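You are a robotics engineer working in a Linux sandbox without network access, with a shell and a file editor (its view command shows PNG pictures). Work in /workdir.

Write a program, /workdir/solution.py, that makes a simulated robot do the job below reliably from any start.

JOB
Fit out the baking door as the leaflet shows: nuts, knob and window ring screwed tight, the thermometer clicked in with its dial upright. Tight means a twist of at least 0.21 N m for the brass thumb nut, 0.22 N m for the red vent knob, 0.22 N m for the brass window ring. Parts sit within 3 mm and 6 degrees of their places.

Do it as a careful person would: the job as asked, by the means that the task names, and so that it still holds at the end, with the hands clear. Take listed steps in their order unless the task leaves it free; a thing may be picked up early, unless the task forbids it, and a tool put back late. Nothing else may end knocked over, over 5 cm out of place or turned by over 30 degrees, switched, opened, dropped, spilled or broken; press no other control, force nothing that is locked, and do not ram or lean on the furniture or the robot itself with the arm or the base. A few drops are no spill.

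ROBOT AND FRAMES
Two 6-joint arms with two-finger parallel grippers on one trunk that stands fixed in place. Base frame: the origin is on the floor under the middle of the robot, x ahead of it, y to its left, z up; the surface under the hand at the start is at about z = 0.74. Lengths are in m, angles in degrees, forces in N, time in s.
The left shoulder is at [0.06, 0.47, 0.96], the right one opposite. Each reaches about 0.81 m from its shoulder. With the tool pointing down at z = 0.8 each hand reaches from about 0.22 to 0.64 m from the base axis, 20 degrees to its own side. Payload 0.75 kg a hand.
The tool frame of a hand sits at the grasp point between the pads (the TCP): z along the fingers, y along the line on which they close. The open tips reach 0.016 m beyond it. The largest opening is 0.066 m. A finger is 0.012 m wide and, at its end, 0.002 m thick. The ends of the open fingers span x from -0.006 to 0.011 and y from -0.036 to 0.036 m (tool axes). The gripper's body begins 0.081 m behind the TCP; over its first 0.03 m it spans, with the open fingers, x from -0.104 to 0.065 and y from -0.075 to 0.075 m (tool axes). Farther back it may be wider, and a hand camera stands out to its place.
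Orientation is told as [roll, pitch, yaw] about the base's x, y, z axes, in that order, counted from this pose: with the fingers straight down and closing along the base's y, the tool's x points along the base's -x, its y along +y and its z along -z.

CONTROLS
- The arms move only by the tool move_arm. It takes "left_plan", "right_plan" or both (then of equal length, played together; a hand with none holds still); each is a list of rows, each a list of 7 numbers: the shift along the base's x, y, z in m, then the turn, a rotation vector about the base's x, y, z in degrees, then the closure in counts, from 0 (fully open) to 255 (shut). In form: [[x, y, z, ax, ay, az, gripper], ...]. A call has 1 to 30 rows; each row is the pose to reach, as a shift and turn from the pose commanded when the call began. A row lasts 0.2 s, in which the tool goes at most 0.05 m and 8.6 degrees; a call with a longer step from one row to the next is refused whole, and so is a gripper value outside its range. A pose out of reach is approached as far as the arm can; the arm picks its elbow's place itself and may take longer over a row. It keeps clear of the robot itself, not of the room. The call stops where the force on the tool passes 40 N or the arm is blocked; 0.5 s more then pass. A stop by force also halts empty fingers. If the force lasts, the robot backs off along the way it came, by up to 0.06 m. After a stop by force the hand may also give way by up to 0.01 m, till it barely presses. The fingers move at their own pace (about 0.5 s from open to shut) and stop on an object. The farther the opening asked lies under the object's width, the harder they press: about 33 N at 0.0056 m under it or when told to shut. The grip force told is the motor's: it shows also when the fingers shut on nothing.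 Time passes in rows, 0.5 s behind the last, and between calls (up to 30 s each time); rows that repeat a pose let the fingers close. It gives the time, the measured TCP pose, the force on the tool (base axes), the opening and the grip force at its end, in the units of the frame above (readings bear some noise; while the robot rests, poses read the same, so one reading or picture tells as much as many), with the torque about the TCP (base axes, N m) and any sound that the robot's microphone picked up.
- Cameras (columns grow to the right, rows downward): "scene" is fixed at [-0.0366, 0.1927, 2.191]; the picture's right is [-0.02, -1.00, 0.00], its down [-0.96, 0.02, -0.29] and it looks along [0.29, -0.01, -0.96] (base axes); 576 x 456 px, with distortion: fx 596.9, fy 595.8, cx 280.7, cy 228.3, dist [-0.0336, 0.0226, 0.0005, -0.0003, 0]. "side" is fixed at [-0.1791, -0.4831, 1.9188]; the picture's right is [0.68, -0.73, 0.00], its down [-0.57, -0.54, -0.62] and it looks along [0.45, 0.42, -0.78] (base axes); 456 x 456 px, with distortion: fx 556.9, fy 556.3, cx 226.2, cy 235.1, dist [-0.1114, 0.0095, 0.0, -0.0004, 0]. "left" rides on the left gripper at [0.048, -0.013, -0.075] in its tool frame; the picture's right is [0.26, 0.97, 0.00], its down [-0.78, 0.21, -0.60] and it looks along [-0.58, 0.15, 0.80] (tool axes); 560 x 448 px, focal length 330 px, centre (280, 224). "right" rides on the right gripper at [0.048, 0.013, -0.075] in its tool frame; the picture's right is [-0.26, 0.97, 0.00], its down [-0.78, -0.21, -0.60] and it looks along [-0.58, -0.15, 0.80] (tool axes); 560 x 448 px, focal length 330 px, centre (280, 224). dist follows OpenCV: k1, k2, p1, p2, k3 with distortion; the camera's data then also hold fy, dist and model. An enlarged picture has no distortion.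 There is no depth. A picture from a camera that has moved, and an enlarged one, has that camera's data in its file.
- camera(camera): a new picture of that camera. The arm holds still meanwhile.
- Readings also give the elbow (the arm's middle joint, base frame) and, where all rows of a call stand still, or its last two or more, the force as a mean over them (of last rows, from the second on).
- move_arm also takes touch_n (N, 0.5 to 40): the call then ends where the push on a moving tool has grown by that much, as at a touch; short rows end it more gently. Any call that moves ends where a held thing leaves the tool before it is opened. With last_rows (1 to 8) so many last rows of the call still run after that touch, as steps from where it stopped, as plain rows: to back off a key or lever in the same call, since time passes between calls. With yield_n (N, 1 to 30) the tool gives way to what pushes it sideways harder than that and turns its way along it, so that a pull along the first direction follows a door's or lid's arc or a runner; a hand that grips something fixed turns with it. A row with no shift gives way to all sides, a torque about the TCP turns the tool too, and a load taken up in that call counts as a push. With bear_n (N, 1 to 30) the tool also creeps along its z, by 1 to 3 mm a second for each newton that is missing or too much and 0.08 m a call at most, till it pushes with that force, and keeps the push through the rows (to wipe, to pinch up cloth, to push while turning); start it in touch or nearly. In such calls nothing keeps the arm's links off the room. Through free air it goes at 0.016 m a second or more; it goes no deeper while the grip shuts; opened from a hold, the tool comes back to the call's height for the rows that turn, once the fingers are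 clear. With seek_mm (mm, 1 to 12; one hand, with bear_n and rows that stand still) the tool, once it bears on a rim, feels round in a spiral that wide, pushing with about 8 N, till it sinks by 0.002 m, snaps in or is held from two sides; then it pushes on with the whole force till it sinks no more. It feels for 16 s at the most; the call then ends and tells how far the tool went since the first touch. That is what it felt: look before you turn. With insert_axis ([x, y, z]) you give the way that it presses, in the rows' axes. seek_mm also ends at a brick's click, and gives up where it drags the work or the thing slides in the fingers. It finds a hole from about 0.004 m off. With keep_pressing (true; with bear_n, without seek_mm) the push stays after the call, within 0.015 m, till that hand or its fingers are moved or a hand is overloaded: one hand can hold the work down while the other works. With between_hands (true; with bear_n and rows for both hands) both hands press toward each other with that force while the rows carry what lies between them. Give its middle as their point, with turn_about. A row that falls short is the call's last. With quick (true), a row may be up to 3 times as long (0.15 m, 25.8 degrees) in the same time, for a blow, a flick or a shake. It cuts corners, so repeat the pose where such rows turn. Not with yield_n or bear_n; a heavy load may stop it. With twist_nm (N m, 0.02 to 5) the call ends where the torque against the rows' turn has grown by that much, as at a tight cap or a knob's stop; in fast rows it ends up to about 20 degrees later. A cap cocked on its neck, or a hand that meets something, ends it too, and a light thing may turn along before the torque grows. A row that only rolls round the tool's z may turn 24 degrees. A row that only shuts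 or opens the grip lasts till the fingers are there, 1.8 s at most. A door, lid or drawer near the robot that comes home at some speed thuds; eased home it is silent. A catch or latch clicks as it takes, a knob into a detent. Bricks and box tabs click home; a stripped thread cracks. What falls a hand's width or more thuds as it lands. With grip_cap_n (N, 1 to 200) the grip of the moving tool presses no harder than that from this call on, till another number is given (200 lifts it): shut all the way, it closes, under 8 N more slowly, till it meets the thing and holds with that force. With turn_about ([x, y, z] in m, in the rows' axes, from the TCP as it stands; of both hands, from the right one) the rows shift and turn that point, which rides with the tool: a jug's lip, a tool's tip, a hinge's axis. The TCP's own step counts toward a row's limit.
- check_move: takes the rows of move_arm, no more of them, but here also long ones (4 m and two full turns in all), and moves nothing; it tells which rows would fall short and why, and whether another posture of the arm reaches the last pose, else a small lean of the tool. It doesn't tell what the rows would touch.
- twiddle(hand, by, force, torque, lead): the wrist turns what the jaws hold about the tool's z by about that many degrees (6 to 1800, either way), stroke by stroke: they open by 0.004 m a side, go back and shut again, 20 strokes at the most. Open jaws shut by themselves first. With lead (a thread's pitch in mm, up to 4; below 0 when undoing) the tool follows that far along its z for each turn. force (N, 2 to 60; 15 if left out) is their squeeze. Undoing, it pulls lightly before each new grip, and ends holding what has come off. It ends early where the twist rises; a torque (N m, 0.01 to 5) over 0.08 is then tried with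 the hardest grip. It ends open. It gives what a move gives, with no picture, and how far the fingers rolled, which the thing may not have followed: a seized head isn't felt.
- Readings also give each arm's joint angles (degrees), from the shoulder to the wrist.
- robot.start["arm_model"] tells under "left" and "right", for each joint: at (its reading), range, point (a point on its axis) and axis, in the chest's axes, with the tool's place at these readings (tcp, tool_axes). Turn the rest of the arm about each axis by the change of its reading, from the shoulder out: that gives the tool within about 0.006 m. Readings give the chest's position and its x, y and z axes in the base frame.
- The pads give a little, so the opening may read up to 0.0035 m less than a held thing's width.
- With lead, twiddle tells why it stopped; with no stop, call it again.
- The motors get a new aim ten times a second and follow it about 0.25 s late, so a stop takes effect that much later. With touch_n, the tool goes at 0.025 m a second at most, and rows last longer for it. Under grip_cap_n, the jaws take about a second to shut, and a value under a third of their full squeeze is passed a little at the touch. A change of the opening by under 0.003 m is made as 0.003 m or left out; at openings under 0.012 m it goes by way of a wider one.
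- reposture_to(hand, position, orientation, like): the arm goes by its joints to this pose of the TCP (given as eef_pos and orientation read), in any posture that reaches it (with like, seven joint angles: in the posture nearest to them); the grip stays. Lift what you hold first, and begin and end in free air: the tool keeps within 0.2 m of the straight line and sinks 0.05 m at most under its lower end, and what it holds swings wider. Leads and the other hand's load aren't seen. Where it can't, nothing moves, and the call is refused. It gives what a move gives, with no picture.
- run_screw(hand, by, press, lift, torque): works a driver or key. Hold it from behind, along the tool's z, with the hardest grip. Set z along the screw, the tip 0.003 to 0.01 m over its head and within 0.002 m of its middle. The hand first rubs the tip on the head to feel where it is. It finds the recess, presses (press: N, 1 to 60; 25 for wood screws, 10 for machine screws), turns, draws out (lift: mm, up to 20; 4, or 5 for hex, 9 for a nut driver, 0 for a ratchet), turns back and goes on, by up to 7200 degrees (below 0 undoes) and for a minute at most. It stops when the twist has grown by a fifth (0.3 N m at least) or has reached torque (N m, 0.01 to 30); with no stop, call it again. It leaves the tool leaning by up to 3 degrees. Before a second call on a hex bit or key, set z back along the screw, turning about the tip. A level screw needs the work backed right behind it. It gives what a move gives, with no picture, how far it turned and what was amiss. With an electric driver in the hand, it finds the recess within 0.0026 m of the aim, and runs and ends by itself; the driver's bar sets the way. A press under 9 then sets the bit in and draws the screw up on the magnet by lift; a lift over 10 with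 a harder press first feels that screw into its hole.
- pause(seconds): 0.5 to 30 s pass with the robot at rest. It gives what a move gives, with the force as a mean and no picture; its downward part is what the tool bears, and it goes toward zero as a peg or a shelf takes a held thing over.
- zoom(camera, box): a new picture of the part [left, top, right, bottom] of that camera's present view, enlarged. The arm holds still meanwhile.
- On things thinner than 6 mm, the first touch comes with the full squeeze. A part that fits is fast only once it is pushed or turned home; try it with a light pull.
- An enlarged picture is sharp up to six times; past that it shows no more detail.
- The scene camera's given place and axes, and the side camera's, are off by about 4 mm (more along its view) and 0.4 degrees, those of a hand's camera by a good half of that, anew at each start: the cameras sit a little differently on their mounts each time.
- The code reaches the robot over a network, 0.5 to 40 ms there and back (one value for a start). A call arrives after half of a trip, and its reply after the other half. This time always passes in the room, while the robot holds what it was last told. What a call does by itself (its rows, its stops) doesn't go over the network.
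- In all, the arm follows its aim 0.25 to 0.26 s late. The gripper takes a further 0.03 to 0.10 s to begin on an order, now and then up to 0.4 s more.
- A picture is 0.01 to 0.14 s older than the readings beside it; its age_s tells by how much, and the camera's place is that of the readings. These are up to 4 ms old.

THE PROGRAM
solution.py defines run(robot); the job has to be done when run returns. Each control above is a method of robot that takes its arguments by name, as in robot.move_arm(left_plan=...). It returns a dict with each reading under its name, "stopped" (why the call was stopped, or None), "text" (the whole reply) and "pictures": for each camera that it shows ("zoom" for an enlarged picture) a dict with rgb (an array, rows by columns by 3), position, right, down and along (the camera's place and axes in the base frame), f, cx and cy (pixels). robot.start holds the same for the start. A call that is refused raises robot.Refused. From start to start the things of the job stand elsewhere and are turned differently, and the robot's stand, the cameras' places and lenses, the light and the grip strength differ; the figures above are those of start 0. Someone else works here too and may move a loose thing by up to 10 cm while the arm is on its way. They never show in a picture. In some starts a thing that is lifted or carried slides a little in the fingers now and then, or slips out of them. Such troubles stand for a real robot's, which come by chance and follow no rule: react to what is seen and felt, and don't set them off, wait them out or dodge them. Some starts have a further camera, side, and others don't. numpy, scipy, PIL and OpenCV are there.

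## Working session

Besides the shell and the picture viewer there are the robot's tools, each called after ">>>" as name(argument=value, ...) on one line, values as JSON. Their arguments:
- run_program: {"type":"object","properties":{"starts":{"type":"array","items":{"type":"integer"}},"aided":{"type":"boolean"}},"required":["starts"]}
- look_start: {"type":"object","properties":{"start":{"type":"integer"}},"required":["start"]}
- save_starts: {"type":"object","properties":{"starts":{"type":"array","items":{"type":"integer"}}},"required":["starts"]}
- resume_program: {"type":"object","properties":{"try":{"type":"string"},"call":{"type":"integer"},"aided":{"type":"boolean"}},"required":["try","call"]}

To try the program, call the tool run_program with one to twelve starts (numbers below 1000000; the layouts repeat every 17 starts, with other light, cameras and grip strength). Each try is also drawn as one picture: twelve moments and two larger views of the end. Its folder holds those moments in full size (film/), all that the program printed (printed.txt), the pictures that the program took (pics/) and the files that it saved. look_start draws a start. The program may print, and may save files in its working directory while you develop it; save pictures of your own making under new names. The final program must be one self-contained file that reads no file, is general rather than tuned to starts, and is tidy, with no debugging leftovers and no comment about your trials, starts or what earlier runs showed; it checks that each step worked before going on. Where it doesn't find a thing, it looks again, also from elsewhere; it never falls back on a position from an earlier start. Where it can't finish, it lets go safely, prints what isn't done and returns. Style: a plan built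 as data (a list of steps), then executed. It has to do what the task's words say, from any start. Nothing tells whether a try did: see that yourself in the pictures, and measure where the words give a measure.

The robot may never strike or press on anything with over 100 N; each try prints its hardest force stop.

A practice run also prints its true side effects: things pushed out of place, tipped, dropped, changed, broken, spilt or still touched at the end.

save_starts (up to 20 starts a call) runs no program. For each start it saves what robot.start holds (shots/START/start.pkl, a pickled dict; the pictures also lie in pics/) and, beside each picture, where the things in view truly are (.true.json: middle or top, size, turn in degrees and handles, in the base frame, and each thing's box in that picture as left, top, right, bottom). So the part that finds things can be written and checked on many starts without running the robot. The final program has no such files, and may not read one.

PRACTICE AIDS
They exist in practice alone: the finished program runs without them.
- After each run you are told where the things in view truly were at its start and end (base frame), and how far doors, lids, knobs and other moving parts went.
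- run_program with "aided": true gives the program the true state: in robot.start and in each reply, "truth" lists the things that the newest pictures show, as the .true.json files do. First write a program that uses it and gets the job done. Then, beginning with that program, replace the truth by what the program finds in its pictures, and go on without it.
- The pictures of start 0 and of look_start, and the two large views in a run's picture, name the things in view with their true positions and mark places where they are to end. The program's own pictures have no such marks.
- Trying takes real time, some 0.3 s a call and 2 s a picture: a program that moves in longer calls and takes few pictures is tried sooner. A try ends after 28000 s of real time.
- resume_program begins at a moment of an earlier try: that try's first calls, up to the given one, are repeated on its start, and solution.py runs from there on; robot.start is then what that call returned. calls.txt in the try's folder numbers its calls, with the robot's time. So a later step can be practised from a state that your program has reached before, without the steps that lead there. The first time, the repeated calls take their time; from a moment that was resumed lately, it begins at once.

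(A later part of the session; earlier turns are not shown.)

>>> run_program(starts=[34,38,40,42,43,44,45,46,47,48,50,54], aided=true)

```text
start 34: the program ran to its end; ended at 2725 s after 3222 calls; force stops 0; side effects: none; picture: runs/015_start34/film.png
truly, at the start (base frame, m): long ceramic spacer middle [0.608, 0.334, 0.758], turned 108.0 degrees; long ceramic spacer middle [0.339, 0.422, 0.758], turned -89.0 degrees; wooden handle bar middle [0.468, 0.562, 0.751], turned -90.0 degrees; steel vent disc middle [0.297, -0.085, 0.749], turned -71.0 degrees; short brass collar middle [0.409, -0.129, 0.748], turned -66.0 degrees; round sight glass middle [0.608, 0.2, 0.746], turned 107.0 degrees; stepped ceramic bush middle [0.367, -0.202, 0.754], turned -124.0 degrees; brass thumb nut middle [0.274, 0.436, 0.748], turned 132.0 degrees; brass thumb nut middle [0.563, 0.534, 0.748], turned 62.0 degrees; red vent knob middle [0.586, -0.221, 0.75], turned 122.0 degrees; brass window ring middle [0.438, -0.053, 0.752], turned 103.0 degrees; oven thermometer middle [0.332, 0.56, 0.756], turned 158.0 degrees; baking door middle [0.395, 0.19, 0.791], turned -90.0 degrees; leaflet middle [0.761, 0.272, 0.873], turned -93.0 degrees
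truly, at the end (base frame, m): long ceramic spacer middle [0.608, 0.334, 0.758], turned 108.0 degrees; long ceramic spacer middle [0.339, 0.422, 0.758], turned -89.0 degrees; wooden handle bar middle [0.468, 0.562, 0.751], turned -90.0 degrees; steel vent disc middle [0.297, -0.085, 0.749], turned -71.0 degrees; short brass collar middle [0.409, -0.129, 0.748], turned -66.0 degrees; round sight glass middle [0.48, 0.107, 0.79], turned 65.0 degrees; stepped ceramic bush middle [0.485, 0.237, 0.774], turned -66.0 degrees; brass thumb nut middle [0.274, 0.436, 0.748], turned 132.0 degrees; brass thumb nut middle [0.563, 0.534, 0.748], turned 62.0 degrees; red vent knob middle [0.586, -0.221, 0.75], turned 122.0 degrees; brass window ring middle [0.48, 0.107, 0.788], turned 110.0 degrees; oven thermometer middle [0.332, 0.56, 0.756], turned 158.0 degrees; red sealing ring middle [0.35, -0.88, 0.755], turned -90.0 degrees
3222 calls 15632 s ['screw window ring: the left arm stopped in row 20 (left hand): the he', 'fit thermometer: no hand can bring the thermometer to its place', 'fit thermometer: no hand can bring the thermometer to its place', 'fit thermometer: no hand can bring the thermometer to its place', 'fit thermometer: no hand can bring the thermometer to its place']

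start 38: the program ran to its end; ended at 1415 s after 834 calls; force stops 0; side effects: none; picture: runs/015_start38/film.png
truly, at the start (base frame, m): long ceramic spacer middle [0.264, 0.317, 0.758], turned 8.0 degrees; long ceramic spacer middle [0.381, 0.543, 0.758], turned -41.0 degrees; wooden handle bar middle [0.56, 0.434, 0.751], turned -8.0 degrees; steel vent disc middle [0.436, -0.198, 0.749], turned 84.0 degrees; short brass collar middle [0.622, -0.01, 0.748], turned 140.0 degrees; round sight glass middle [0.602, -0.163, 0.746], turned 109.0 degrees; stepped ceramic bush middle [0.412, -0.311, 0.754], turned 137.0 degrees; brass thumb nut middle [0.6, 0.364, 0.748], turned -139.0 degrees; brass thumb nut middle [0.235, 0.561, 0.748], turned 145.0 degrees; red vent knob middle [0.646, -0.306, 0.75], turned -147.0 degrees; brass window ring middle [0.607, 0.069, 0.752], turned -87.0 degrees; oven thermometer middle [0.451, 0.343, 0.767], turned -65.0 degrees; baking door middle [0.395, 0.09, 0.791], turned -90.0 degrees
truly, at the end (base frame, m): long ceramic spacer middle [0.38, 0.165, 0.79], turned -23.0 degrees; long ceramic spacer middle [0.38, 0.015, 0.79], turned -140.0 degrees; wooden handle bar middle [0.381, 0.09, 0.819], turned -90.0 degrees; steel vent disc middle [0.436, -0.198, 0.749], turned 84.0 degrees; short brass collar middle [0.622, -0.01, 0.748], turned 140.0 degrees; round sight glass middle [0.475, 0.025, 0.79], turned 112.0 degrees; stepped ceramic bush middle [0.475, 0.155, 0.774], turned -177.0 degrees; brass thumb nut middle [0.38, 0.165, 0.838], turned 169.0 degrees; brass thumb nut middle [0.235, 0.561, 0.748], turned 145.0 degrees; red vent knob middle [0.646, -0.306, 0.75], turned -147.0 degrees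; brass window ring middle [0.475, 0.025, 0.789], turned -145.0 degrees; oven thermometer middle [0.475, 0.155, 0.777], turned -89.0 degrees; red sealing ring middle [0.35, -0.98, 0.755], turned -90.0 degrees
834 calls 6327 s ['fit thermometer: the thermometer does not go in', 'fit right thumb nut: the left arm fell short', 'fit right thumb nut: the left arm fell short', 'fit right thumb nut: the left arm fell short', 'fit right thumb nut: the left arm fell short']

start 40: the program ran to its end; ended at 1050 s after 619 calls; force stops 0; side effects: none; picture: runs/015_start40/film.png
truly, at the start (base frame, m): long ceramic spacer middle [0.442, 0.388, 0.758], turned 42.0 degrees; long ceramic spacer middle [0.464, 0.457, 0.758], turned 13.0 degrees; wooden handle bar middle [0.361, 0.311, 0.751], turned 1.0 degrees; steel vent disc middle [0.293, -0.163, 0.749], turned -101.0 degrees; short brass collar middle [0.445, -0.248, 0.748], turned 124.0 degrees; round sight glass middle [0.401, -0.19, 0.746], turned -141.0 degrees; stepped ceramic bush middle [0.605, 0.089, 0.754], turned -49.0 degrees; brass thumb nut middle [0.282, 0.407, 0.748], turned 107.0 degrees; brass thumb nut middle [0.261, 0.46, 0.748], turned 90.0 degrees; red vent knob middle [0.302, -0.331, 0.75], turned 158.0 degrees; brass window ring middle [0.61, -0.254, 0.752], turned -151.0 degrees; oven thermometer middle [0.291, 0.59, 0.767], turned -146.0 degrees; baking door middle [0.395, 0.09, 0.791], turned -90.0 degrees
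truly, at the end (base frame, m): long ceramic spacer middle [0.379, 0.017, 0.79], turned -3.0 degrees; long ceramic spacer middle [0.377, 0.167, 0.79], turned -31.0 degrees; wooden handle bar middle [0.361, 0.311, 0.751], turned 1.0 degrees; steel vent disc middle [0.293, -0.163, 0.749], turned -101.0 degrees; short brass collar middle [0.445, -0.248, 0.748], turned 124.0 degrees; round sight glass middle [0.474, 0.029, 0.79], turned -126.0 degrees; stepped ceramic bush middle [0.472, 0.159, 0.774], turned -90.0 degrees; brass thumb nut middle [0.282, 0.407, 0.748], turned 107.0 degrees; brass thumb nut middle [0.261, 0.46, 0.748], turned 90.0 degrees; red vent knob middle [0.302, -0.331, 0.75], turned 158.0 degrees; brass window ring middle [0.474, 0.028, 0.789], turned -83.0 degrees; oven thermometer middle [0.472, 0.158, 0.777], turned -88.0 degrees
619 calls 4200 s ['fit thermometer: the left arm is held up', 'fit handle bar: no hand can bring the handle bar to its place', 'fit handle bar: no hand can bring the handle bar to its place', 'fit handle bar: no hand can bring the handle bar to its place', 'fit handle bar: no hand can bring the handle bar to its place']

start 42: the program ran to its end; ended at 1269 s after 788 calls; force stops 0; side effects: door gauge is still touched; picture: runs/015_start42/film.png
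truly, at the start (base frame, m): long ceramic spacer middle [0.334, 0.355, 0.758], turned -153.0 degrees; long ceramic spacer middle [0.401, 0.436, 0.758], turned -24.0 degrees; wooden handle bar middle [0.63, 0.454, 0.751], turned -170.0 degrees; steel vent disc middle [0.344, -0.194, 0.749], turned 92.0 degrees; short brass collar middle [0.247, -0.189, 0.748], turned 95.0 degrees; round sight glass middle [0.621, -0.172, 0.746], turned 41.0 degrees; stepped ceramic bush middle [0.311, -0.358, 0.754], turned 166.0 degrees; brass thumb nut middle [0.59, 0.276, 0.748], turned -164.0 degrees; brass thumb nut middle [0.46, 0.353, 0.748], turned 139.0 degrees; red vent knob middle [0.645, -0.315, 0.75], turned 141.0 degrees; brass window ring middle [0.452, -0.171, 0.752], turned -127.0 degrees; oven thermometer middle [0.278, 0.461, 0.767], turned -141.0 degrees; baking door middle [0.395, 0.09, 0.791], turned -90.0 degrees
truly, at the end (base frame, m): long ceramic spacer middle [0.334, 0.355, 0.758], turned -153.0 degrees; long ceramic spacer middle [0.401, 0.436, 0.758], turned -24.0 degrees; wooden handle bar middle [0.63, 0.454, 0.751], turned -170.0 degrees; steel vent disc middle [0.344, -0.194, 0.749], turned 92.0 degrees; short brass collar middle [0.247, -0.189, 0.748], turned 95.0 degrees; round sight glass middle [0.472, 0.033, 0.79], turned 62.0 degrees; stepped ceramic bush middle [0.468, 0.163, 0.774], turned -151.0 degrees; brass thumb nut middle [0.59, 0.276, 0.748], turned -164.0 degrees; brass thumb nut middle [0.46, 0.353, 0.748], turned 139.0 degrees; red vent knob middle [0.645, -0.315, 0.75], turned 141.0 degrees; brass window ring middle [0.473, 0.033, 0.789], turned -150.0 degrees; oven thermometer middle [0.469, 0.164, 0.831], turned -18.0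 degrees; baking door middle [0.39, 0.096, 0.791], turned -88.0 degrees; leaflet middle [0.758, 0.138, 0.873], turned -92.0 degrees; red sealing ring middle [0.35, -0.98, 0.755], turned -90.0 degrees
788 calls 5777 s ['fit thermometer: the thermometer does not go in', 'fit thermometer: the left arm is held up', 'fit thermometer: the thermometer does not go in', 'fit thermometer: the thermometer does not go in']

start 43: the program ran to its end; ended at 1128 s after 636 calls; force stops 2, the hardest at 40 N; side effects: door gauge is still touched; picture: runs/015_start43/film.png
truly, at the start (base frame, m): long ceramic spacer middle [0.329, 0.343, 0.758], turned 154.0 degrees; long ceramic spacer middle [0.55, 0.341, 0.758], turned 158.0 degrees; wooden handle bar middle [0.635, 0.438, 0.751], turned -101.0 degrees; steel vent disc middle [0.355, -0.197, 0.749], turned 29.0 degrees; short brass collar middle [0.585, -0.207, 0.748], turned -59.0 degrees; round sight glass middle [0.39, -0.337, 0.746], turned -176.0 degrees; stepped ceramic bush middle [0.594, -0.399, 0.754], turned -18.0 degrees; brass thumb nut middle [0.265, 0.41, 0.748], turned -165.0 degrees; brass thumb nut middle [0.263, 0.356, 0.748], turned 158.0 degrees; red vent knob middle [0.601, -0.342, 0.75], turned -112.0 degrees; brass window ring middle [0.507, -0.176, 0.752], turned -147.0 degrees; oven thermometer middle [0.412, 0.352, 0.767], turned 70.0 degrees; baking door middle [0.395, 0.09, 0.791], turned -90.0 degrees
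truly, at the end (base frame, m): long ceramic spacer middle [0.329, 0.343, 0.758], turned 154.0 degrees; long ceramic spacer middle [0.55, 0.341, 0.758], turned 158.0 degrees; wooden handle bar middle [0.635, 0.438, 0.751], turned -101.0 degrees; steel vent disc middle [0.355, -0.197, 0.749], turned 29.0 degrees; short brass collar middle [0.585, -0.207, 0.748], turned -59.0 degrees; round sight glass middle [0.47, 0.039, 0.79], turned -133.0 degrees; stepped ceramic bush middle [0.462, 0.169, 0.774], turned 69.0 degrees; brass thumb nut middle [0.265, 0.41, 0.748], turned -165.0 degrees; brass thumb nut middle [0.263, 0.356, 0.748], turned 158.0 degrees; red vent knob middle [0.601, -0.342, 0.75], turned -112.0 degrees; brass window ring middle [0.47, 0.039, 0.789], turned -61.0 degrees; oven thermometer middle [0.462, 0.169, 0.803], turned 64.0 degrees; baking door middle [0.386, 0.099, 0.791], turned -86.0 degrees; leaflet middle [0.774, 0.014, 0.873], turned -89.0 degrees; red sealing ring middle [0.35, -0.98, 0.755], turned -90.0 degrees
636 calls 4610 s ['fit thermometer: the left arm is held up', 'fit thermometer: the left arm stopped in row 6 (left hand): the for', 'fit thermometer: the left arm stopped in row 4 (left hand): the for', 'fit thermometer: the left arm is held up']

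start 44: the program ran to its end; ended at 889 s after 521 calls; force stops 1, the hardest at 40 N; side effects: door gauge is still touched; picture: runs/015_start44/film.png
truly, at the start (base frame, m): long ceramic spacer middle [0.381, 0.356, 0.758], turned 98.0 degrees; long ceramic spacer middle [0.305, 0.438, 0.758], turned -105.0 degrees; wooden handle bar middle [0.615, 0.454, 0.751], turned 149.0 degrees; steel vent disc middle [0.316, -0.225, 0.749], turned -118.0 degrees; short brass collar middle [0.426, -0.391, 0.748], turned 2.0 degrees; round sight glass middle [0.331, -0.324, 0.746], turned 82.0 degrees; stepped ceramic bush middle [0.368, -0.389, 0.754], turned 145.0 degrees; brass thumb nut middle [0.474, 0.361, 0.748], turned -126.0 degrees; brass thumb nut middle [0.6, 0.062, 0.748], turned -48.0 degrees; red vent knob middle [0.682, -0.204, 0.75], turned -17.0 degrees; brass window ring middle [0.481, -0.472, 0.752], turned 145.0 degrees; oven thermometer middle [0.39, 0.553, 0.767], turned 179.0 degrees; baking door middle [0.395, 0.04, 0.791], turned -90.0 degrees; leaflet middle [0.748, 0.099, 0.873], turned -86.0 degrees
truly, at the end (base frame, m): long ceramic spacer middle [0.381, 0.356, 0.758], turned 98.0 degrees; long ceramic spacer middle [0.305, 0.438, 0.758], turned -105.0 degrees; wooden handle bar middle [0.615, 0.454, 0.751], turned 149.0 degrees; steel vent disc middle [0.316, -0.225, 0.749], turned -118.0 degrees; short brass collar middle [0.426, -0.391, 0.748], turned 2.0 degrees; round sight glass middle [0.473, -0.025, 0.79], turned 154.0 degrees; stepped ceramic bush middle [0.474, 0.104, 0.774], turned -152.0 degrees; brass thumb nut middle [0.474, 0.361, 0.748], turned -126.0 degrees; brass thumb nut middle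 [0.6, 0.062, 0.748], turned -48.0 degrees; red vent knob middle [0.682, -0.204, 0.75], turned -17.0 degrees; brass window ring middle [0.474, -0.026, 0.789], turned -155.0 degrees; oven thermometer middle [0.388, 0.552, 0.903], turned -51.0 degrees; red sealing ring middle [0.35, -1.03, 0.755], turned -90.0 degrees
521 calls 3854 s ['fit thermometer: the thermometer does not go in', 'fit thermometer: the left arm stopped in row 7 (left hand): the for', 'fit thermometer: the left arm fell short', 'fit thermometer: the left arm fell short']

start 45: the program ran to its end; ended at 819 s after 516 calls; force stops 0; side effects: door gauge is still touched; picture: runs/015_start45/film.png
truly, at the start (base frame, m): long ceramic spacer middle [0.59, 0.315, 0.758], turned 167.0 degrees; long ceramic spacer middle [0.39, 0.555, 0.758], turned -75.0 degrees; wooden handle bar middle [0.652, 0.467, 0.751], turned -44.0 degrees; steel vent disc middle [0.499, -0.379, 0.749], turned 4.0 degrees; short brass collar middle [0.332, -0.236, 0.748], turned -123.0 degrees; round sight glass middle [0.444, -0.151, 0.746], turned -131.0 degrees; stepped ceramic bush middle [0.661, -0.16, 0.754], turned 170.0 degrees; brass thumb nut middle [0.521, 0.381, 0.748], turned -132.0 degrees; brass thumb nut middle [0.397, 0.38, 0.748], turned 59.0 degrees; red vent knob middle [0.553, -0.165, 0.75], turned -2.0 degrees; brass window ring middle [0.615, -0.405, 0.752], turned -112.0 degrees; oven thermometer middle [0.46, 0.485, 0.778], turned -90.0 degrees; baking door middle [0.495, 0.09, 0.791], turned -90.0 degrees
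truly, at the end (base frame, m): long ceramic spacer middle [0.59, 0.315, 0.758], turned 167.0 degrees; long ceramic spacer middle [0.39, 0.555, 0.758], turned -75.0 degrees; wooden handle bar middle [0.652, 0.467, 0.751], turned -44.0 degrees; steel vent disc middle [0.499, -0.379, 0.749], turned 4.0 degrees; short brass collar middle [0.332, -0.236, 0.748], turned -123.0 degrees; round sight glass middle [0.574, 0.026, 0.79], turned 158.0 degrees; stepped ceramic bush middle [0.574, 0.156, 0.775], turned 150.0 degrees; brass thumb nut middle [0.521, 0.381, 0.748], turned -132.0 degrees; brass thumb nut middle [0.397, 0.38, 0.748], turned 59.0 degrees; red vent knob middle [0.553, -0.165, 0.75], turned -2.0 degrees; brass window ring middle [0.575, 0.026, 0.793], turned -111.0 degrees; oven thermometer middle [0.57, 0.158, 0.801], turned -115.0 degrees; baking door middle [0.495, 0.091, 0.791], turned -90.0 degrees; leaflet middle [0.853, 0.049, 0.873], turned -92.0 degrees
516 calls 3346 s ['screw window ring: no hand can turn the window ring', 'screw window ring: no hand can turn the window ring', 'fit thermometer: the left arm cannot reach that far', 'fit thermometer: the left arm is held up', 'fit thermometer: the left arm is held up', 'fit thermometer: the left arm is held up']

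start 46: the program ran to its end; ended at 383 s after 205 calls; force stops 0; side effects: none; picture: runs/015_start46/film.png
truly, at the start (base frame, m): long ceramic spacer middle [0.524, 0.333, 0.758], turned 46.0 degrees; long ceramic spacer middle [0.287, 0.603, 0.758], turned 157.0 degrees; wooden handle bar middle [0.466, 0.419, 0.751], turned 93.0 degrees; steel vent disc middle [0.296, -0.225, 0.749], turned -79.0 degrees; short brass collar middle [0.573, -0.159, 0.748], turned -29.0 degrees; round sight glass middle [0.249, -0.358, 0.746], turned -89.0 degrees; stepped ceramic bush middle [0.41, -0.37, 0.754], turned 56.0 degrees; brass thumb nut middle [0.351, 0.322, 0.748], turned 66.0 degrees; brass thumb nut middle [0.255, 0.312, 0.748], turned 88.0 degrees; red vent knob middle [0.467, -0.269, 0.75], turned 175.0 degrees; brass window ring middle [0.657, -0.092, 0.752], turned -59.0 degrees; oven thermometer middle [0.395, 0.511, 0.756], turned -48.0 degrees; baking door middle [0.395, 0.09, 0.791], turned -90.0 degrees
truly, at the end (base frame, m): long ceramic spacer middle [0.524, 0.333, 0.758], turned 46.0 degrees; long ceramic spacer middle [0.287, 0.603, 0.758], turned 157.0 degrees; wooden handle bar middle [0.466, 0.419, 0.751], turned 93.0 degrees; steel vent disc middle [0.296, -0.225, 0.749], turned -79.0 degrees; short brass collar middle [0.573, -0.159, 0.748], turned -29.0 degrees; round sight glass middle [0.475, 0.025, 0.79], turned 146.0 degrees; stepped ceramic bush middle [0.475, 0.155, 0.774], turned 132.0 degrees; brass thumb nut middle [0.351, 0.322, 0.748], turned 66.0 degrees; brass thumb nut middle [0.255, 0.312, 0.748], turned 88.0 degrees; red vent knob middle [0.467, -0.269, 0.75], turned 175.0 degrees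; brass window ring middle [0.657, -0.092, 0.752], turned -59.0 degrees; oven thermometer middle [0.395, 0.511, 0.756], turned -48.0 degrees; red sealing ring middle [0.35, -0.98, 0.755], turned -90.0 degrees
205 calls 1479 s ['fit sight glass: no hand can bring the sight glass to its place', 'fit sight glass: no hand can bring the sight glass to its place', 'fit window ring: no hand can bring the window ring to its place', 'fit window ring: no hand can bring the window ring to its place', 'fit window ring: no hand can bring the window ring to its place', 'fit window ring: no hand can bring the window ring to its place']

start 47: the program ran to its end; ended at 623 s after 350 calls; force stops 1, the hardest at 40 N; side effects: door gauge is still touched; picture: runs/015_start47/film.png
truly, at the start (base frame, m): long ceramic spacer middle [0.294, 0.43, 0.758], turned 176.0 degrees; long ceramic spacer middle [0.542, 0.3, 0.758], turned -168.0 degrees; wooden handle bar middle [0.484, 0.374, 0.751], turned -94.0 degrees; steel vent disc middle [0.627, -0.297, 0.749], turned -3.0 degrees; short brass collar middle [0.425, -0.332, 0.748], turned 17.0 degrees; round sight glass middle [0.599, -0.139, 0.746], turned -116.0 degrees; stepped ceramic bush middle [0.314, -0.421, 0.754], turned 139.0 degrees; brass thumb nut middle [0.391, 0.307, 0.748], turned 132.0 degrees; brass thumb nut middle [0.649, 0.272, 0.748], turned -84.0 degrees; red vent knob middle [0.472, -0.443, 0.75], turned 119.0 degrees; brass window ring middle [0.348, -0.263, 0.752], turned 108.0 degrees; oven thermometer middle [0.281, 0.308, 0.767], turned 7.0 degrees; baking door middle [0.395, -0.01, 0.791], turned -90.0 degrees
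truly, at the end (base frame, m): long ceramic spacer middle [0.294, 0.43, 0.758], turned 176.0 degrees; long ceramic spacer middle [0.542, 0.3, 0.758], turned -168.0 degrees; wooden handle bar middle [0.484, 0.374, 0.751], turned -94.0 degrees; steel vent disc middle [0.627, -0.297, 0.749], turned -3.0 degrees; short brass collar middle [0.425, -0.332, 0.748], turned 17.0 degrees; round sight glass middle [0.474, -0.069, 0.79], turned -57.0 degrees; stepped ceramic bush middle [0.471, 0.061, 0.775], turned 153.0 degrees; brass thumb nut middle [0.391, 0.307, 0.748], turned 132.0 degrees; brass thumb nut middle [0.649, 0.272, 0.748], turned -84.0 degrees; red vent knob middle [0.472, -0.443, 0.75], turned 119.0 degrees; brass window ring middle [0.473, -0.069, 0.789], turned 116.0 degrees; oven thermometer middle [0.472, 0.066, 0.806], turned 80.0 degrees; baking door middle [0.392, -0.006, 0.791], turned -89.0 degrees; leaflet middle [0.748, -0.003, 0.873], turned -90.0 degrees; red sealing ring middle [0.35, -1.08, 0.755], turned -90.0 degrees
350 calls 2557 s ['fit thermometer: the left arm stopped in row 6 (left hand): the hel', 'fit thermometer: the left arm is held up', 'fit thermometer: the left arm is held up', 'fit thermometer: the left arm stopped in row 5 (left hand): the for']

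start 48: the program ran to its end; ended at 1094 s after 639 calls; force stops 2, the hardest at 40 N; side effects: door gauge is still touched; picture: runs/015_start48/film.png
truly, at the start (base frame, m): long ceramic spacer middle [0.278, 0.382, 0.758], turned 81.0 degrees; long ceramic spacer middle [0.423, 0.642, 0.758], turned -66.0 degrees; wooden handle bar middle [0.583, 0.405, 0.751], turned -11.0 degrees; steel vent disc middle [0.349, -0.122, 0.749], turned -83.0 degrees; short brass collar middle [0.482, -0.092, 0.748], turned 63.0 degrees; round sight glass middle [0.626, -0.248, 0.746], turned 134.0 degrees; stepped ceramic bush middle [0.46, -0.349, 0.754], turned -40.0 degrees; brass thumb nut middle [0.401, 0.372, 0.748], turned -158.0 degrees; brass thumb nut middle [0.419, 0.44, 0.748], turned -164.0 degrees; red vent knob middle [0.471, -0.217, 0.75], turned 116.0 degrees; brass window ring middle [0.588, -0.105, 0.752], turned -79.0 degrees; oven thermometer middle [0.34, 0.45, 0.767], turned 99.0 degrees; baking door middle [0.445, 0.14, 0.791], turned -90.0 degrees
truly, at the end (base frame, m): long ceramic spacer middle [0.278, 0.382, 0.758], turned 81.0 degrees; long ceramic spacer middle [0.423, 0.642, 0.758], turned -66.0 degrees; wooden handle bar middle [0.583, 0.405, 0.751], turned -11.0 degrees; steel vent disc middle [0.349, -0.122, 0.749], turned -83.0 degrees; short brass collar middle [0.482, -0.092, 0.748], turned 63.0 degrees; round sight glass middle [0.524, 0.078, 0.79], turned -179.0 degrees; stepped ceramic bush middle [0.52, 0.209, 0.774], turned 28.0 degrees; brass thumb nut middle [0.401, 0.372, 0.748], turned -158.0 degrees; brass thumb nut middle [0.419, 0.44, 0.748], turned -164.0 degrees; red vent knob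 middle [0.471, -0.217, 0.75], turned 116.0 degrees; brass window ring middle [0.523, 0.079, 0.789], turned -31.0 degrees; oven thermometer middle [0.521, 0.211, 0.832], turned 127.0 degrees; baking door middle [0.442, 0.142, 0.791], turned -89.0 degrees; leaflet middle [0.812, 0.077, 0.873], turned -94.0 degrees; red sealing ring middle [0.4, -0.93, 0.755], turned -90.0 degrees
639 calls 4431 s ['screw window ring: the fingers did not get round the window ring', 'fit thermometer: the left arm is held up', 'fit thermometer: the left arm stopped in row 6 (left hand): the for', 'fit thermometer: the left arm stopped in row 5 (left hand): the for', 'fit thermometer: the thermometer does not go in']

start 50: the program ran to its end; ended at 1460 s after 919 calls; force stops 0; side effects: door gauge is still touched; picture: runs/015_start50/film.png
truly, at the start (base frame, m): long ceramic spacer middle [0.37, 0.57, 0.758], turned -92.0 degrees; long ceramic spacer middle [0.468, 0.443, 0.758], turned 4.0 degrees; wooden handle bar middle [0.593, 0.426, 0.751], turned -82.0 degrees; steel vent disc middle [0.314, -0.18, 0.749], turned 23.0 degrees; short brass collar middle [0.249, -0.312, 0.748], turned 14.0 degrees; round sight glass middle [0.424, -0.169, 0.746], turned -158.0 degrees; stepped ceramic bush middle [0.454, -0.236, 0.754], turned 75.0 degrees; brass thumb nut middle [0.46, 0.37, 0.748], turned -39.0 degrees; brass thumb nut middle [0.388, 0.344, 0.748], turned 56.0 degrees; red vent knob middle [0.616, -0.237, 0.75], turned -154.0 degrees; brass window ring middle [0.415, -0.356, 0.752], turned -125.0 degrees; oven thermometer middle [0.364, 0.413, 0.767], turned -9.0 degrees; baking door middle [0.395, 0.09, 0.791], turned -90.0 degrees
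truly, at the end (base frame, m): long ceramic spacer middle [0.37, 0.57, 0.758], turned -92.0 degrees; long ceramic spacer middle [0.468, 0.443, 0.758], turned 4.0 degrees; wooden handle bar middle [0.593, 0.426, 0.751], turned -82.0 degrees; steel vent disc middle [0.314, -0.18, 0.749], turned 23.0 degrees; short brass collar middle [0.249, -0.312, 0.748], turned 14.0 degrees; round sight glass middle [0.471, 0.037, 0.79], turned -109.0 degrees; stepped ceramic bush middle [0.465, 0.167, 0.774], turned 118.0 degrees; brass thumb nut middle [0.46, 0.37, 0.748], turned -39.0 degrees; brass thumb nut middle [0.388, 0.344, 0.748], turned 56.0 degrees; red vent knob middle [0.616, -0.237, 0.75], turned -154.0 degrees; brass window ring middle [0.472, 0.037, 0.789], turned 58.0 degrees; oven thermometer middle [0.468, 0.166, 0.831], turned 14.0 degrees; baking door middle [0.388, 0.098, 0.791], turned -87.0 degrees; leaflet middle [0.751, 0.179, 0.873], turned -93.0 degrees
919 calls 6221 s ['fit sight glass: the sight glass does not go in', 'fit thermometer: the left arm is held up', 'fit thermometer: the left arm is held up', 'fit thermometer: the thermometer does not go in', 'fit thermometer: the thermometer does not go in']

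start 54: the program ran to its end; ended at 2200 s after 1231 calls; force stops 0; side effects: none; picture: runs/015_start54/film.png
truly, at the start (base frame, m): long ceramic spacer middle [0.239, 0.455, 0.758], turned -114.0 degrees; long ceramic spacer middle [0.714, 0.367, 0.758], turned -126.0 degrees; wooden handle bar middle [0.491, 0.537, 0.751], turned -107.0 degrees; steel vent disc middle [0.3, -0.21, 0.749], turned 166.0 degrees; short brass collar middle [0.503, -0.348, 0.748], turned -85.0 degrees; round sight glass middle [0.416, -0.249, 0.746], turned -12.0 degrees; stepped ceramic bush middle [0.686, -0.171, 0.754], turned 99.0 degrees; brass thumb nut middle [0.404, 0.583, 0.748], turned -167.0 degrees; brass thumb nut middle [0.242, 0.362, 0.748], turned 50.0 degrees; red vent knob middle [0.42, -0.342, 0.75], turned -10.0 degrees; brass window ring middle [0.409, -0.173, 0.752], turned 164.0 degrees; oven thermometer middle [0.352, 0.455, 0.767], turned -10.0 degrees; baking door middle [0.395, 0.09, 0.791], turned -90.0 degrees; leaflet middle [0.697, 0.116, 0.873], turned -93.0 degrees
truly, at the end (base frame, m): long ceramic spacer middle [0.38, 0.165, 0.79], turned -159.0 degrees; long ceramic spacer middle [0.714, 0.367, 0.758], turned -126.0 degrees; wooden handle bar middle [0.491, 0.537, 0.751], turned -107.0 degrees; steel vent disc middle [0.3, -0.21, 0.749], turned 166.0 degrees; short brass collar middle [0.503, -0.348, 0.748], turned -85.0 degrees; round sight glass middle [0.474, 0.025, 0.79], turned 77.0 degrees; stepped ceramic bush middle [0.475, 0.155, 0.774], turned -144.0 degrees; brass thumb nut middle [0.404, 0.583, 0.748], turned -167.0 degrees; brass thumb nut middle [0.242, 0.362, 0.748], turned 50.0 degrees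; red vent knob middle [0.42, -0.342, 0.75], turned -10.0 degrees; brass window ring middle [0.475, 0.025, 0.789], turned -68.0 degrees; oven thermometer middle [0.475, 0.155, 0.777], turned -89.0 degrees; red sealing ring middle [0.35, -0.98, 0.755], turned -90.0 degrees
1231 calls 7544 s ['fit window ring: the right arm stopped in row 6 (right hand): the h', 'fit thermometer: the left arm is held up', 'fit right spacer: the spacer cannot be got hold of', 'fit right spacer: the spacer cannot be got hold of', 'fit right spacer: the spacer cannot be got hold of', 'fit right spacer: the spacer cannot be got hold of']
```

```bash
cd /workdir; for s in 34 38 40 42 43 44 45 46 47 48 50 54; do echo "--- $s"; grep -h "TROUBLE" runs/015_start$s/dev.txt | cut -c1-210 | uniq -f2 | head -6; done
```

```text
--- 34
[3116 2614] TROUBLE the left arm stopped in row 20 (left hand): the held thing left the tool; the commanded pose is now the measured one ['screw', 'turn', 'turn_to', 'send', 'follow']
[3177 2681] TROUBLE no hand can bring the thermometer to its place ['fit', 'fetch']
--- 38
[446 777] TROUBLE the thermometer does not go in ['fit', 'fetch', 'put']
[766 1319] TROUBLE the left arm fell short ['fit', 'fetch', 'take', 'straddle', 'settle', 'glide', 'drive', 'send', 'follow']
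--- 40
[398 755] TROUBLE the left arm is held up ['fit', 'fetch', 'put', 'glide', 'drive']
[573 1011] TROUBLE no hand can bring the handle bar to its place ['fit', 'fetch']
--- 42
[469 831] TROUBLE the thermometer does not go in ['fit', 'fetch', 'put']
[530 919] TROUBLE the left arm is held up ['fit', 'fetch', 'put', 'glide', 'drive']
[665 1105] TROUBLE the thermometer does not go in ['fit', 'fetch', 'put']
--- 43
[466 884] TROUBLE the left arm is held up ['fit', 'fetch', 'put', 'glide', 'drive']
[570 1031] TROUBLE the left arm stopped in row 6 (left hand): the force on the tool passed its limit at 40 N (the readings are from after the stop); the commanded pose is now the measured one ['fit', 'fetch', '
[571 1033] TROUBLE the left arm stopped in row 4 (left hand): the force on the tool passed its limit at 40 N (the readings are from after the stop); the commanded pose is now the measured one ['recover', 'put',
[636 1128] TROUBLE the left arm is held up ['fit', 'fetch', 'put', 'glide', 'drive']
--- 44
[511 871] TROUBLE the thermometer does not go in ['fit', 'fetch', 'put']
[518 884] TROUBLE the left arm stopped in row 7 (left hand): the force on the tool passed its limit at 40 N (the readings are from after the stop); the commanded pose is now the measured one ['recover', 'put', 
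[520 888] TROUBLE the left arm fell short ['recover', 'put', 'hover', 'travel', 'swing', 'drive', 'send', 'follow']
--- 45
[210 412] TROUBLE no hand can turn the window ring ['screw', 'reach_for', 'turning_grasp']
[307 535] TROUBLE the left arm cannot reach that far ['fit', 'fetch', 'put', 'settle', 'glide', 'solved']
[376 629] TROUBLE the left arm is held up ['fit', 'fetch', 'put', 'glide', 'drive']
--- 46
[48 125] TROUBLE no hand can bring the sight glass to its place ['fit', 'fetch']
[160 324] TROUBLE no hand can bring the window ring to its place ['fit', 'fetch']
--- 47
[242 471] TROUBLE the left arm stopped in row 6 (left hand): the held thing left the tool; the commanded pose is now the measured one ['fit', 'fetch', 'put', 'hover', 'travel', 'rise', 'glide', 'drive', 'send',
[291 540] TROUBLE the left arm is held up ['fit', 'fetch', 'put', 'glide', 'drive']
[350 623] TROUBLE the left arm stopped in row 5 (left hand): the force on the tool passed its limit at 40 N (the readings are from after the stop); the commanded pose is now the measured one ['recover', 'put', 
--- 48
[319 613] TROUBLE the fingers did not get round the window ring ['screw', 'tighten', 'grip_at', 'straddle']
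[448 836] TROUBLE the left arm is held up ['fit', 'fetch', 'put', 'glide', 'drive']
[511 928] TROUBLE the left arm stopped in row 6 (left hand): the force on the tool passed its limit at 40 N (the readings are from after the stop); the commanded pose is now the measured one ['fit', 'fetch', 'p
[512 929] TROUBLE the left arm stopped in row 5 (left hand): the force on the tool passed its limit at 40 N (the readings are from after the stop); the commanded pose is now the measured one ['recover', 'put', 
[639 1094] TROUBLE the thermometer does not go in ['fit', 'fetch', 'put']
--- 50
[125 232] TROUBLE the sight glass does not go in ['fit', 'fetch', 'put']
[552 956] TROUBLE the left arm is held up ['fit', 'fetch', 'put', 'glide', 'drive']
[792 1288] TROUBLE the thermometer does not go in ['fit', 'fetch', 'put']
--- 54
[138 283] TROUBLE the right arm stopped in row 6 (right hand): the held thing left the tool; the commanded pose is now the measured one ['fit', 'fetch', 'put', 'hover', 'travel', 'rise', 'glide', 'drive', 'send
[365 726] TROUBLE the left arm is held up ['fit', 'fetch', 'put', 'glide', 'drive']
[676 1260] TROUBLE the spacer cannot be got hold of ['fit', 'fetch']
```

```bash
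cd /workdir && sed -n '/===== fit thermometer 0/,/===== fit thermometer 1/p' runs/015_start43/dev.txt | cut -c1-215 | head -70
```

```text
[380 741] ===== fit thermometer 0 real 2929
[380 741] take thermometer left 270 56 0 [426.75 381.14 767.  ] tilt 90
[382 759]   swing l 1 q [-40.  17. 112.  33.  66.  53.] miss [ 0.99  0.58  3.06  0.01 -0.51  0.07]
[383 760]   glide l z 823.1 miss [ 2.1   0.27  0.54  0.23  0.03 -0.15] w 66.1
[384 760] locate sight_loose thermometer share 0.66 n 128 sc 0.52 d [-2.3   2.61 -0.03  0.41 -0.17  5.91] tilt 90.4 T [(array([ 17., 262.,  27.]), 70.0, 90)]
[384 760] take thermometer left 270 88 0 [424.44 383.75 766.97] tilt 90
[385 765]   glide l z 879.9 miss [ 0.45  1.67  0.81 -0.08 -0.04 -0.36] w 66.1
[386 766]   swing l 1 q [-23.  11. 111.   1.  56.  82.] miss [-2.54  0.77 -0.02  0.07  0.59  0.16]
[387 768]   glide l z 825.4 miss [-0.1   0.05  0.78  0.05  0.07 -0.24] w 66.1
[388 768] locate sight_loose thermometer share 0.61 n 112 sc 0.54 d [-0.09 -0.16  0.21 -0.25  0.09  0.17] tilt 90.2 T [(array([ 17., 262.,  27.]), 70.0, 90)]
[389 769]   glide l z 812.9 miss [ 0.54 -0.26 -0.01 -0.15  0.13 -0.12] w 66.1
[390 771]   settle [ 0.38 -0.17 -0.69] [ 0.04  0.07 -0.12] q [-23.  19. 115.   1.  45.  81.]
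[391 774]   slide [  0.19  -0.08 -36.21] went [ -0.02  -1.07 -37.41  -0.29   0.01  -0.17] F [ 3.  -1.6  4.4]
[392 775]   open 0 w 52.7 32.9 went [-0.   -0.31 -0.2  -0.03 -0.09 -0.1 ]
[392 775] put [-87.98 142.98  59.  ] yaw 45 tilt 90
[393 777]   glide l z 901.0 miss [ 0.65 -0.59  0.82 -0.04 -0.05  0.06] w 52.7
[394 782]   swing l 1 q [-44.  16. 101.  -2.  65.  -2.] miss [ 0.25  1.33  0.56 -0.18 -0.24 -0.12]
[395 784]   glide l z 828.0 miss [-2.19 -0.97  1.06 -0.09  0.05  0.4 ] w 52.7
[396 784] refine sight_held thermometer share 0.56 n 75 sc 0.61 d [ 0.61  0.21 -0.48 -0.94 -0.91 -0.37] tilt 88.7 T [(array([-63., 122.,  78.]), -146.0, 90)]
[396 784] locate sight_held thermometer share 0.66 n 90 sc 0.56 d [ 1.39 -0.41 -0.36  0.23  0.23 -0.31] tilt 90.4 T [(array([-63., 122.,  78.]), -146.0, 90)]
[397 785]   glide l z 812.7 miss [-0.46 -1.55 -0.05 -0.13  0.09 -0.  ] w 52.7
[399 789]   settle [ 0.29  0.48 -0.57] [-0.2   0.03 -0.11] q [-44.  24. 107.  -2.  50.  -2.]
[400 790]   slide [ 0.15  0.24 -4.  ] went [ 0.25  0.35 -4.1  -0.08 -0.06 -0.12] F [ 1.2 -2.3  2.8]
[401 791]   slide [-0.03  0.02 -4.  ] went [-0.21  0.39 -0.9  -0.    0.   -0.01] F [ 2.  -3.4 13.6]
[402 792]   slide [ 0.07 -0.17 -4.  ] went [ 0.28 -0.22 -0.11 -0.14 -0.15 -0.01] F [-2.4  1.8 19.3]
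[402 792] lowered -0.8 miss [-0.17 -0.11  0.84] [0.02 0.22 0.03]
[403 793]   open 66 w 65.9 0.1 went [-0.01  0.08 -2.49  0.06  0.08 -0.01]
[404 795]   glide l z 855.6 miss [ 1.2   1.63 -0.71  0.22 -0.07  0.25] w 65.9
[404 795] take thermometer left 270 48 0 [308.71 234.9  799.  ] tilt 90
[405 796]   glide l z 881.8 miss [-0.39 -0.1  -1.46  0.14  0.14 -0.04] w 65.9
[406 799]   swing l 1 q [-44.  45.  65.  -2. 111.  -2.] miss [-0.44 -0.6   1.25  0.11 -0.04  0.04]
[407 801]   glide l z 854.0 miss [ 0.13 -1.45  2.19  0.21  0.    0.07] w 65.9
[408 801] locate sight_loose thermometer share 0.68 n 128 sc 0.48 d [-3.31 -1.1  -0.31  0.24  0.24 -0.08] tilt 90.3 T [(array([-69., 119.,  59.]), -135.0, 90)]
[409 802]   glide l z 840.4 miss [-0.68  0.32 -0.05  0.28  0.15  0.1 ] w 65.9
[411 806]   settle [-0.78 -0.13 -0.62] [0.82 0.6  0.06] q [-44.  48.  67.  -2. 106.  -2.]
[412 809]   slide [ -0.39  -0.06 -36.17] went [ -0.27   0.73 -36.39  -0.05   0.05  -0.05] F [ 3.6 -3.3  2.9]
[413 810]   slide [-0.25 -0.43 -1.27] went [-0.49  0.01 -1.6   0.07  0.07 -0.  ] F [ 2.1 -1.6  2.8]
[414 811]   open 0 w 52.2 32.8 went [ 0.1 -0.1 -0.3 -0.   0.  -0. ]
[414 811] put [80. 65.  4.] yaw -30 tilt 0
[415 813]   glide l z 896.4 miss [ 0.36 -0.93  1.81  0.28 -0.02  0.19] w 52.2
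[416 817]   swing l 1 q [-20.  40.  69. -50.  84. 108.] miss [ 1.36 -0.6   4.27 -0.42  0.08  0.29]
[417 818]   glide l z 872.4 miss [-0.15 -0.26  2.22 -0.47  0.08  0.3 ] w 52.2
[418 818] refine sight_held thermometer share 0.65 n 79 sc 0.42 d [-0.53 -1.35  0.22 -0.38  0.07 -0.08] tilt 0.1 T [(array([80., 66., 98.]), 67.0, 0)]
[418 818] locate sight_held thermometer share 0.70 n 83 sc 0.42 d [-0.6  -1.37  0.21 -0.31  0.21  0.01] tilt 0.3 T [(array([80., 66., 98.]), 67.0, 0)]
[419 818] door left True [-0.87 -0.15 -1.27  0.13  0.25  0.02]
[420 821]   glide l z 856.2 miss [ 0.74 -0.53  2.06 -0.27  0.03  0.2 ] w 52.2
[426 833]   settle [-0.08 -0.8   0.91] [-0.42  0.18  0.03] q [-19.  46.  72. -51.  78. 115.]
[427 834]   slide [-0.04 -0.4  -4.  ] went [-0.04 -0.2  -3.77 -0.01  0.   -0.01] F [ 2.3 -0.1  3.8]
[428 835]   slide [-0.02 -0.3  -4.  ] went [-0.37 -0.92 -2.79 -0.31  0.3   0.04] F [-4.6  1.   4.3]
[429 836]   slide [ 0.33  0.34 -4.  ] went [-0.16  0.2  -5.84  0.04  0.12  0.03] F [-6.6  0.9  2.5]
[430 837]   slide [  0.48   0.22 -15.  ] went [ 0.99 -0.35 -7.95 -0.29 -0.08  0.1 ] F [-5.2  3.1  9.3]
[431 839]   press 3 went [-0.5  -0.37 -3.15  0.41 -0.29  0.06] F [ 2.4 -3.3  6.5]
[433 841]   slide [  0.04   0.52 -12.6 ] went [-0.04 -0.11 -3.07 -0.07 -0.11  0.04] F [-1.4  1.1 13.1]
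[434 843]   press 6 went [-0.49 -0.27 -1.37  0.29 -0.3  -0.06] F [ 4.5 -3.2 14.5]
[436 845]   slide [ 0.13  0.59 -8.23] went [ 0.08 -0.12 -0.1  -0.   -0.01  0.2 ] F [ 1.5  1.9 13.4]
[437 846]   press 9 went [-0.03 -0.34 -0.77  0.57 -0.44 -0.25] F [ 4.5 -2.6 19.8]
[439 848]   slide [-0.07  0.53 -7.6 ] went [-0.01 -0.01 -0.1  -0.   -0.    0.1 ] F [-2.2  3.  12. ]
[439 848] lowered 18.5 miss [ -0.13   1.07 -18.5 ] [-1.05  0.99 -0.01]
[441 851]   glide l z 867.2 miss [ 0.72 -0.65  3.05 -0.45 -0.03  0.12] w 52.0
[442 851] refine sight_held thermometer share 0.74 n 86 sc 0.60 d [0.28 0.53 0.55 0.33 0.1  0.14] tilt 0.8 T [(array([80., 67., 91.]), 68.0, 1)]
[442 851] locate sight_held thermometer share 0.73 n 85 sc 0.59 d [0.32 0.61 0.57 0.34 0.09 0.14] tilt 0.9 T [(array([80., 67., 91.]), 68.0, 1)]
[443 851] door left True [ 0.17  0.15  0.13  0.02 -0.06 -0.01]
[444 853]   glide l z 855.7 miss [ 0.83 -1.26  1.06 -0.64  0.37  0.03] w 52.0
[450 865]   settle [ 0.7   0.29 -0.36] [-0.32  0.13  0.19] q [-20.  45.  72. -51.  78. 115.]
[451 866]   slide [ 0.35  0.15 -4.  ] went [-0.44  0.43 -5.94  0.17  0.35 -0.07] F [-2.1  1.   1.5]
[452 867]   slide [ 0.77 -0.16 -4.  ] went [ 0.63  0.05 -1.9  -0.34  0.02  0.24] F [-9.5  3.3  2.2]
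[453 868]   slide [ 0.46  0.01 -4.  ] went [-0.24  0.42 -5.64  0.1   0.23 -0.12] F [-7.8  2.8  1.8]
[454 869]   slide [  0.71  -0.26 -15.  ] went [ 1.28 -0.36 -7.95 -0.35 -0.19  0.15] F [-9.   4.6  8.5]
[455 871]   press 3 went [-0.3  -0.07 -2.96  0.23 -0.4  -0.21] F [ 7.4 -4.   6.5]
[457 873]   slide [ -0.09   0.04 -12.9 ] went [ 0.16 -0.51 -3.47  0.11  0.    0.21] F [-2.9  4.9 12.6]
```

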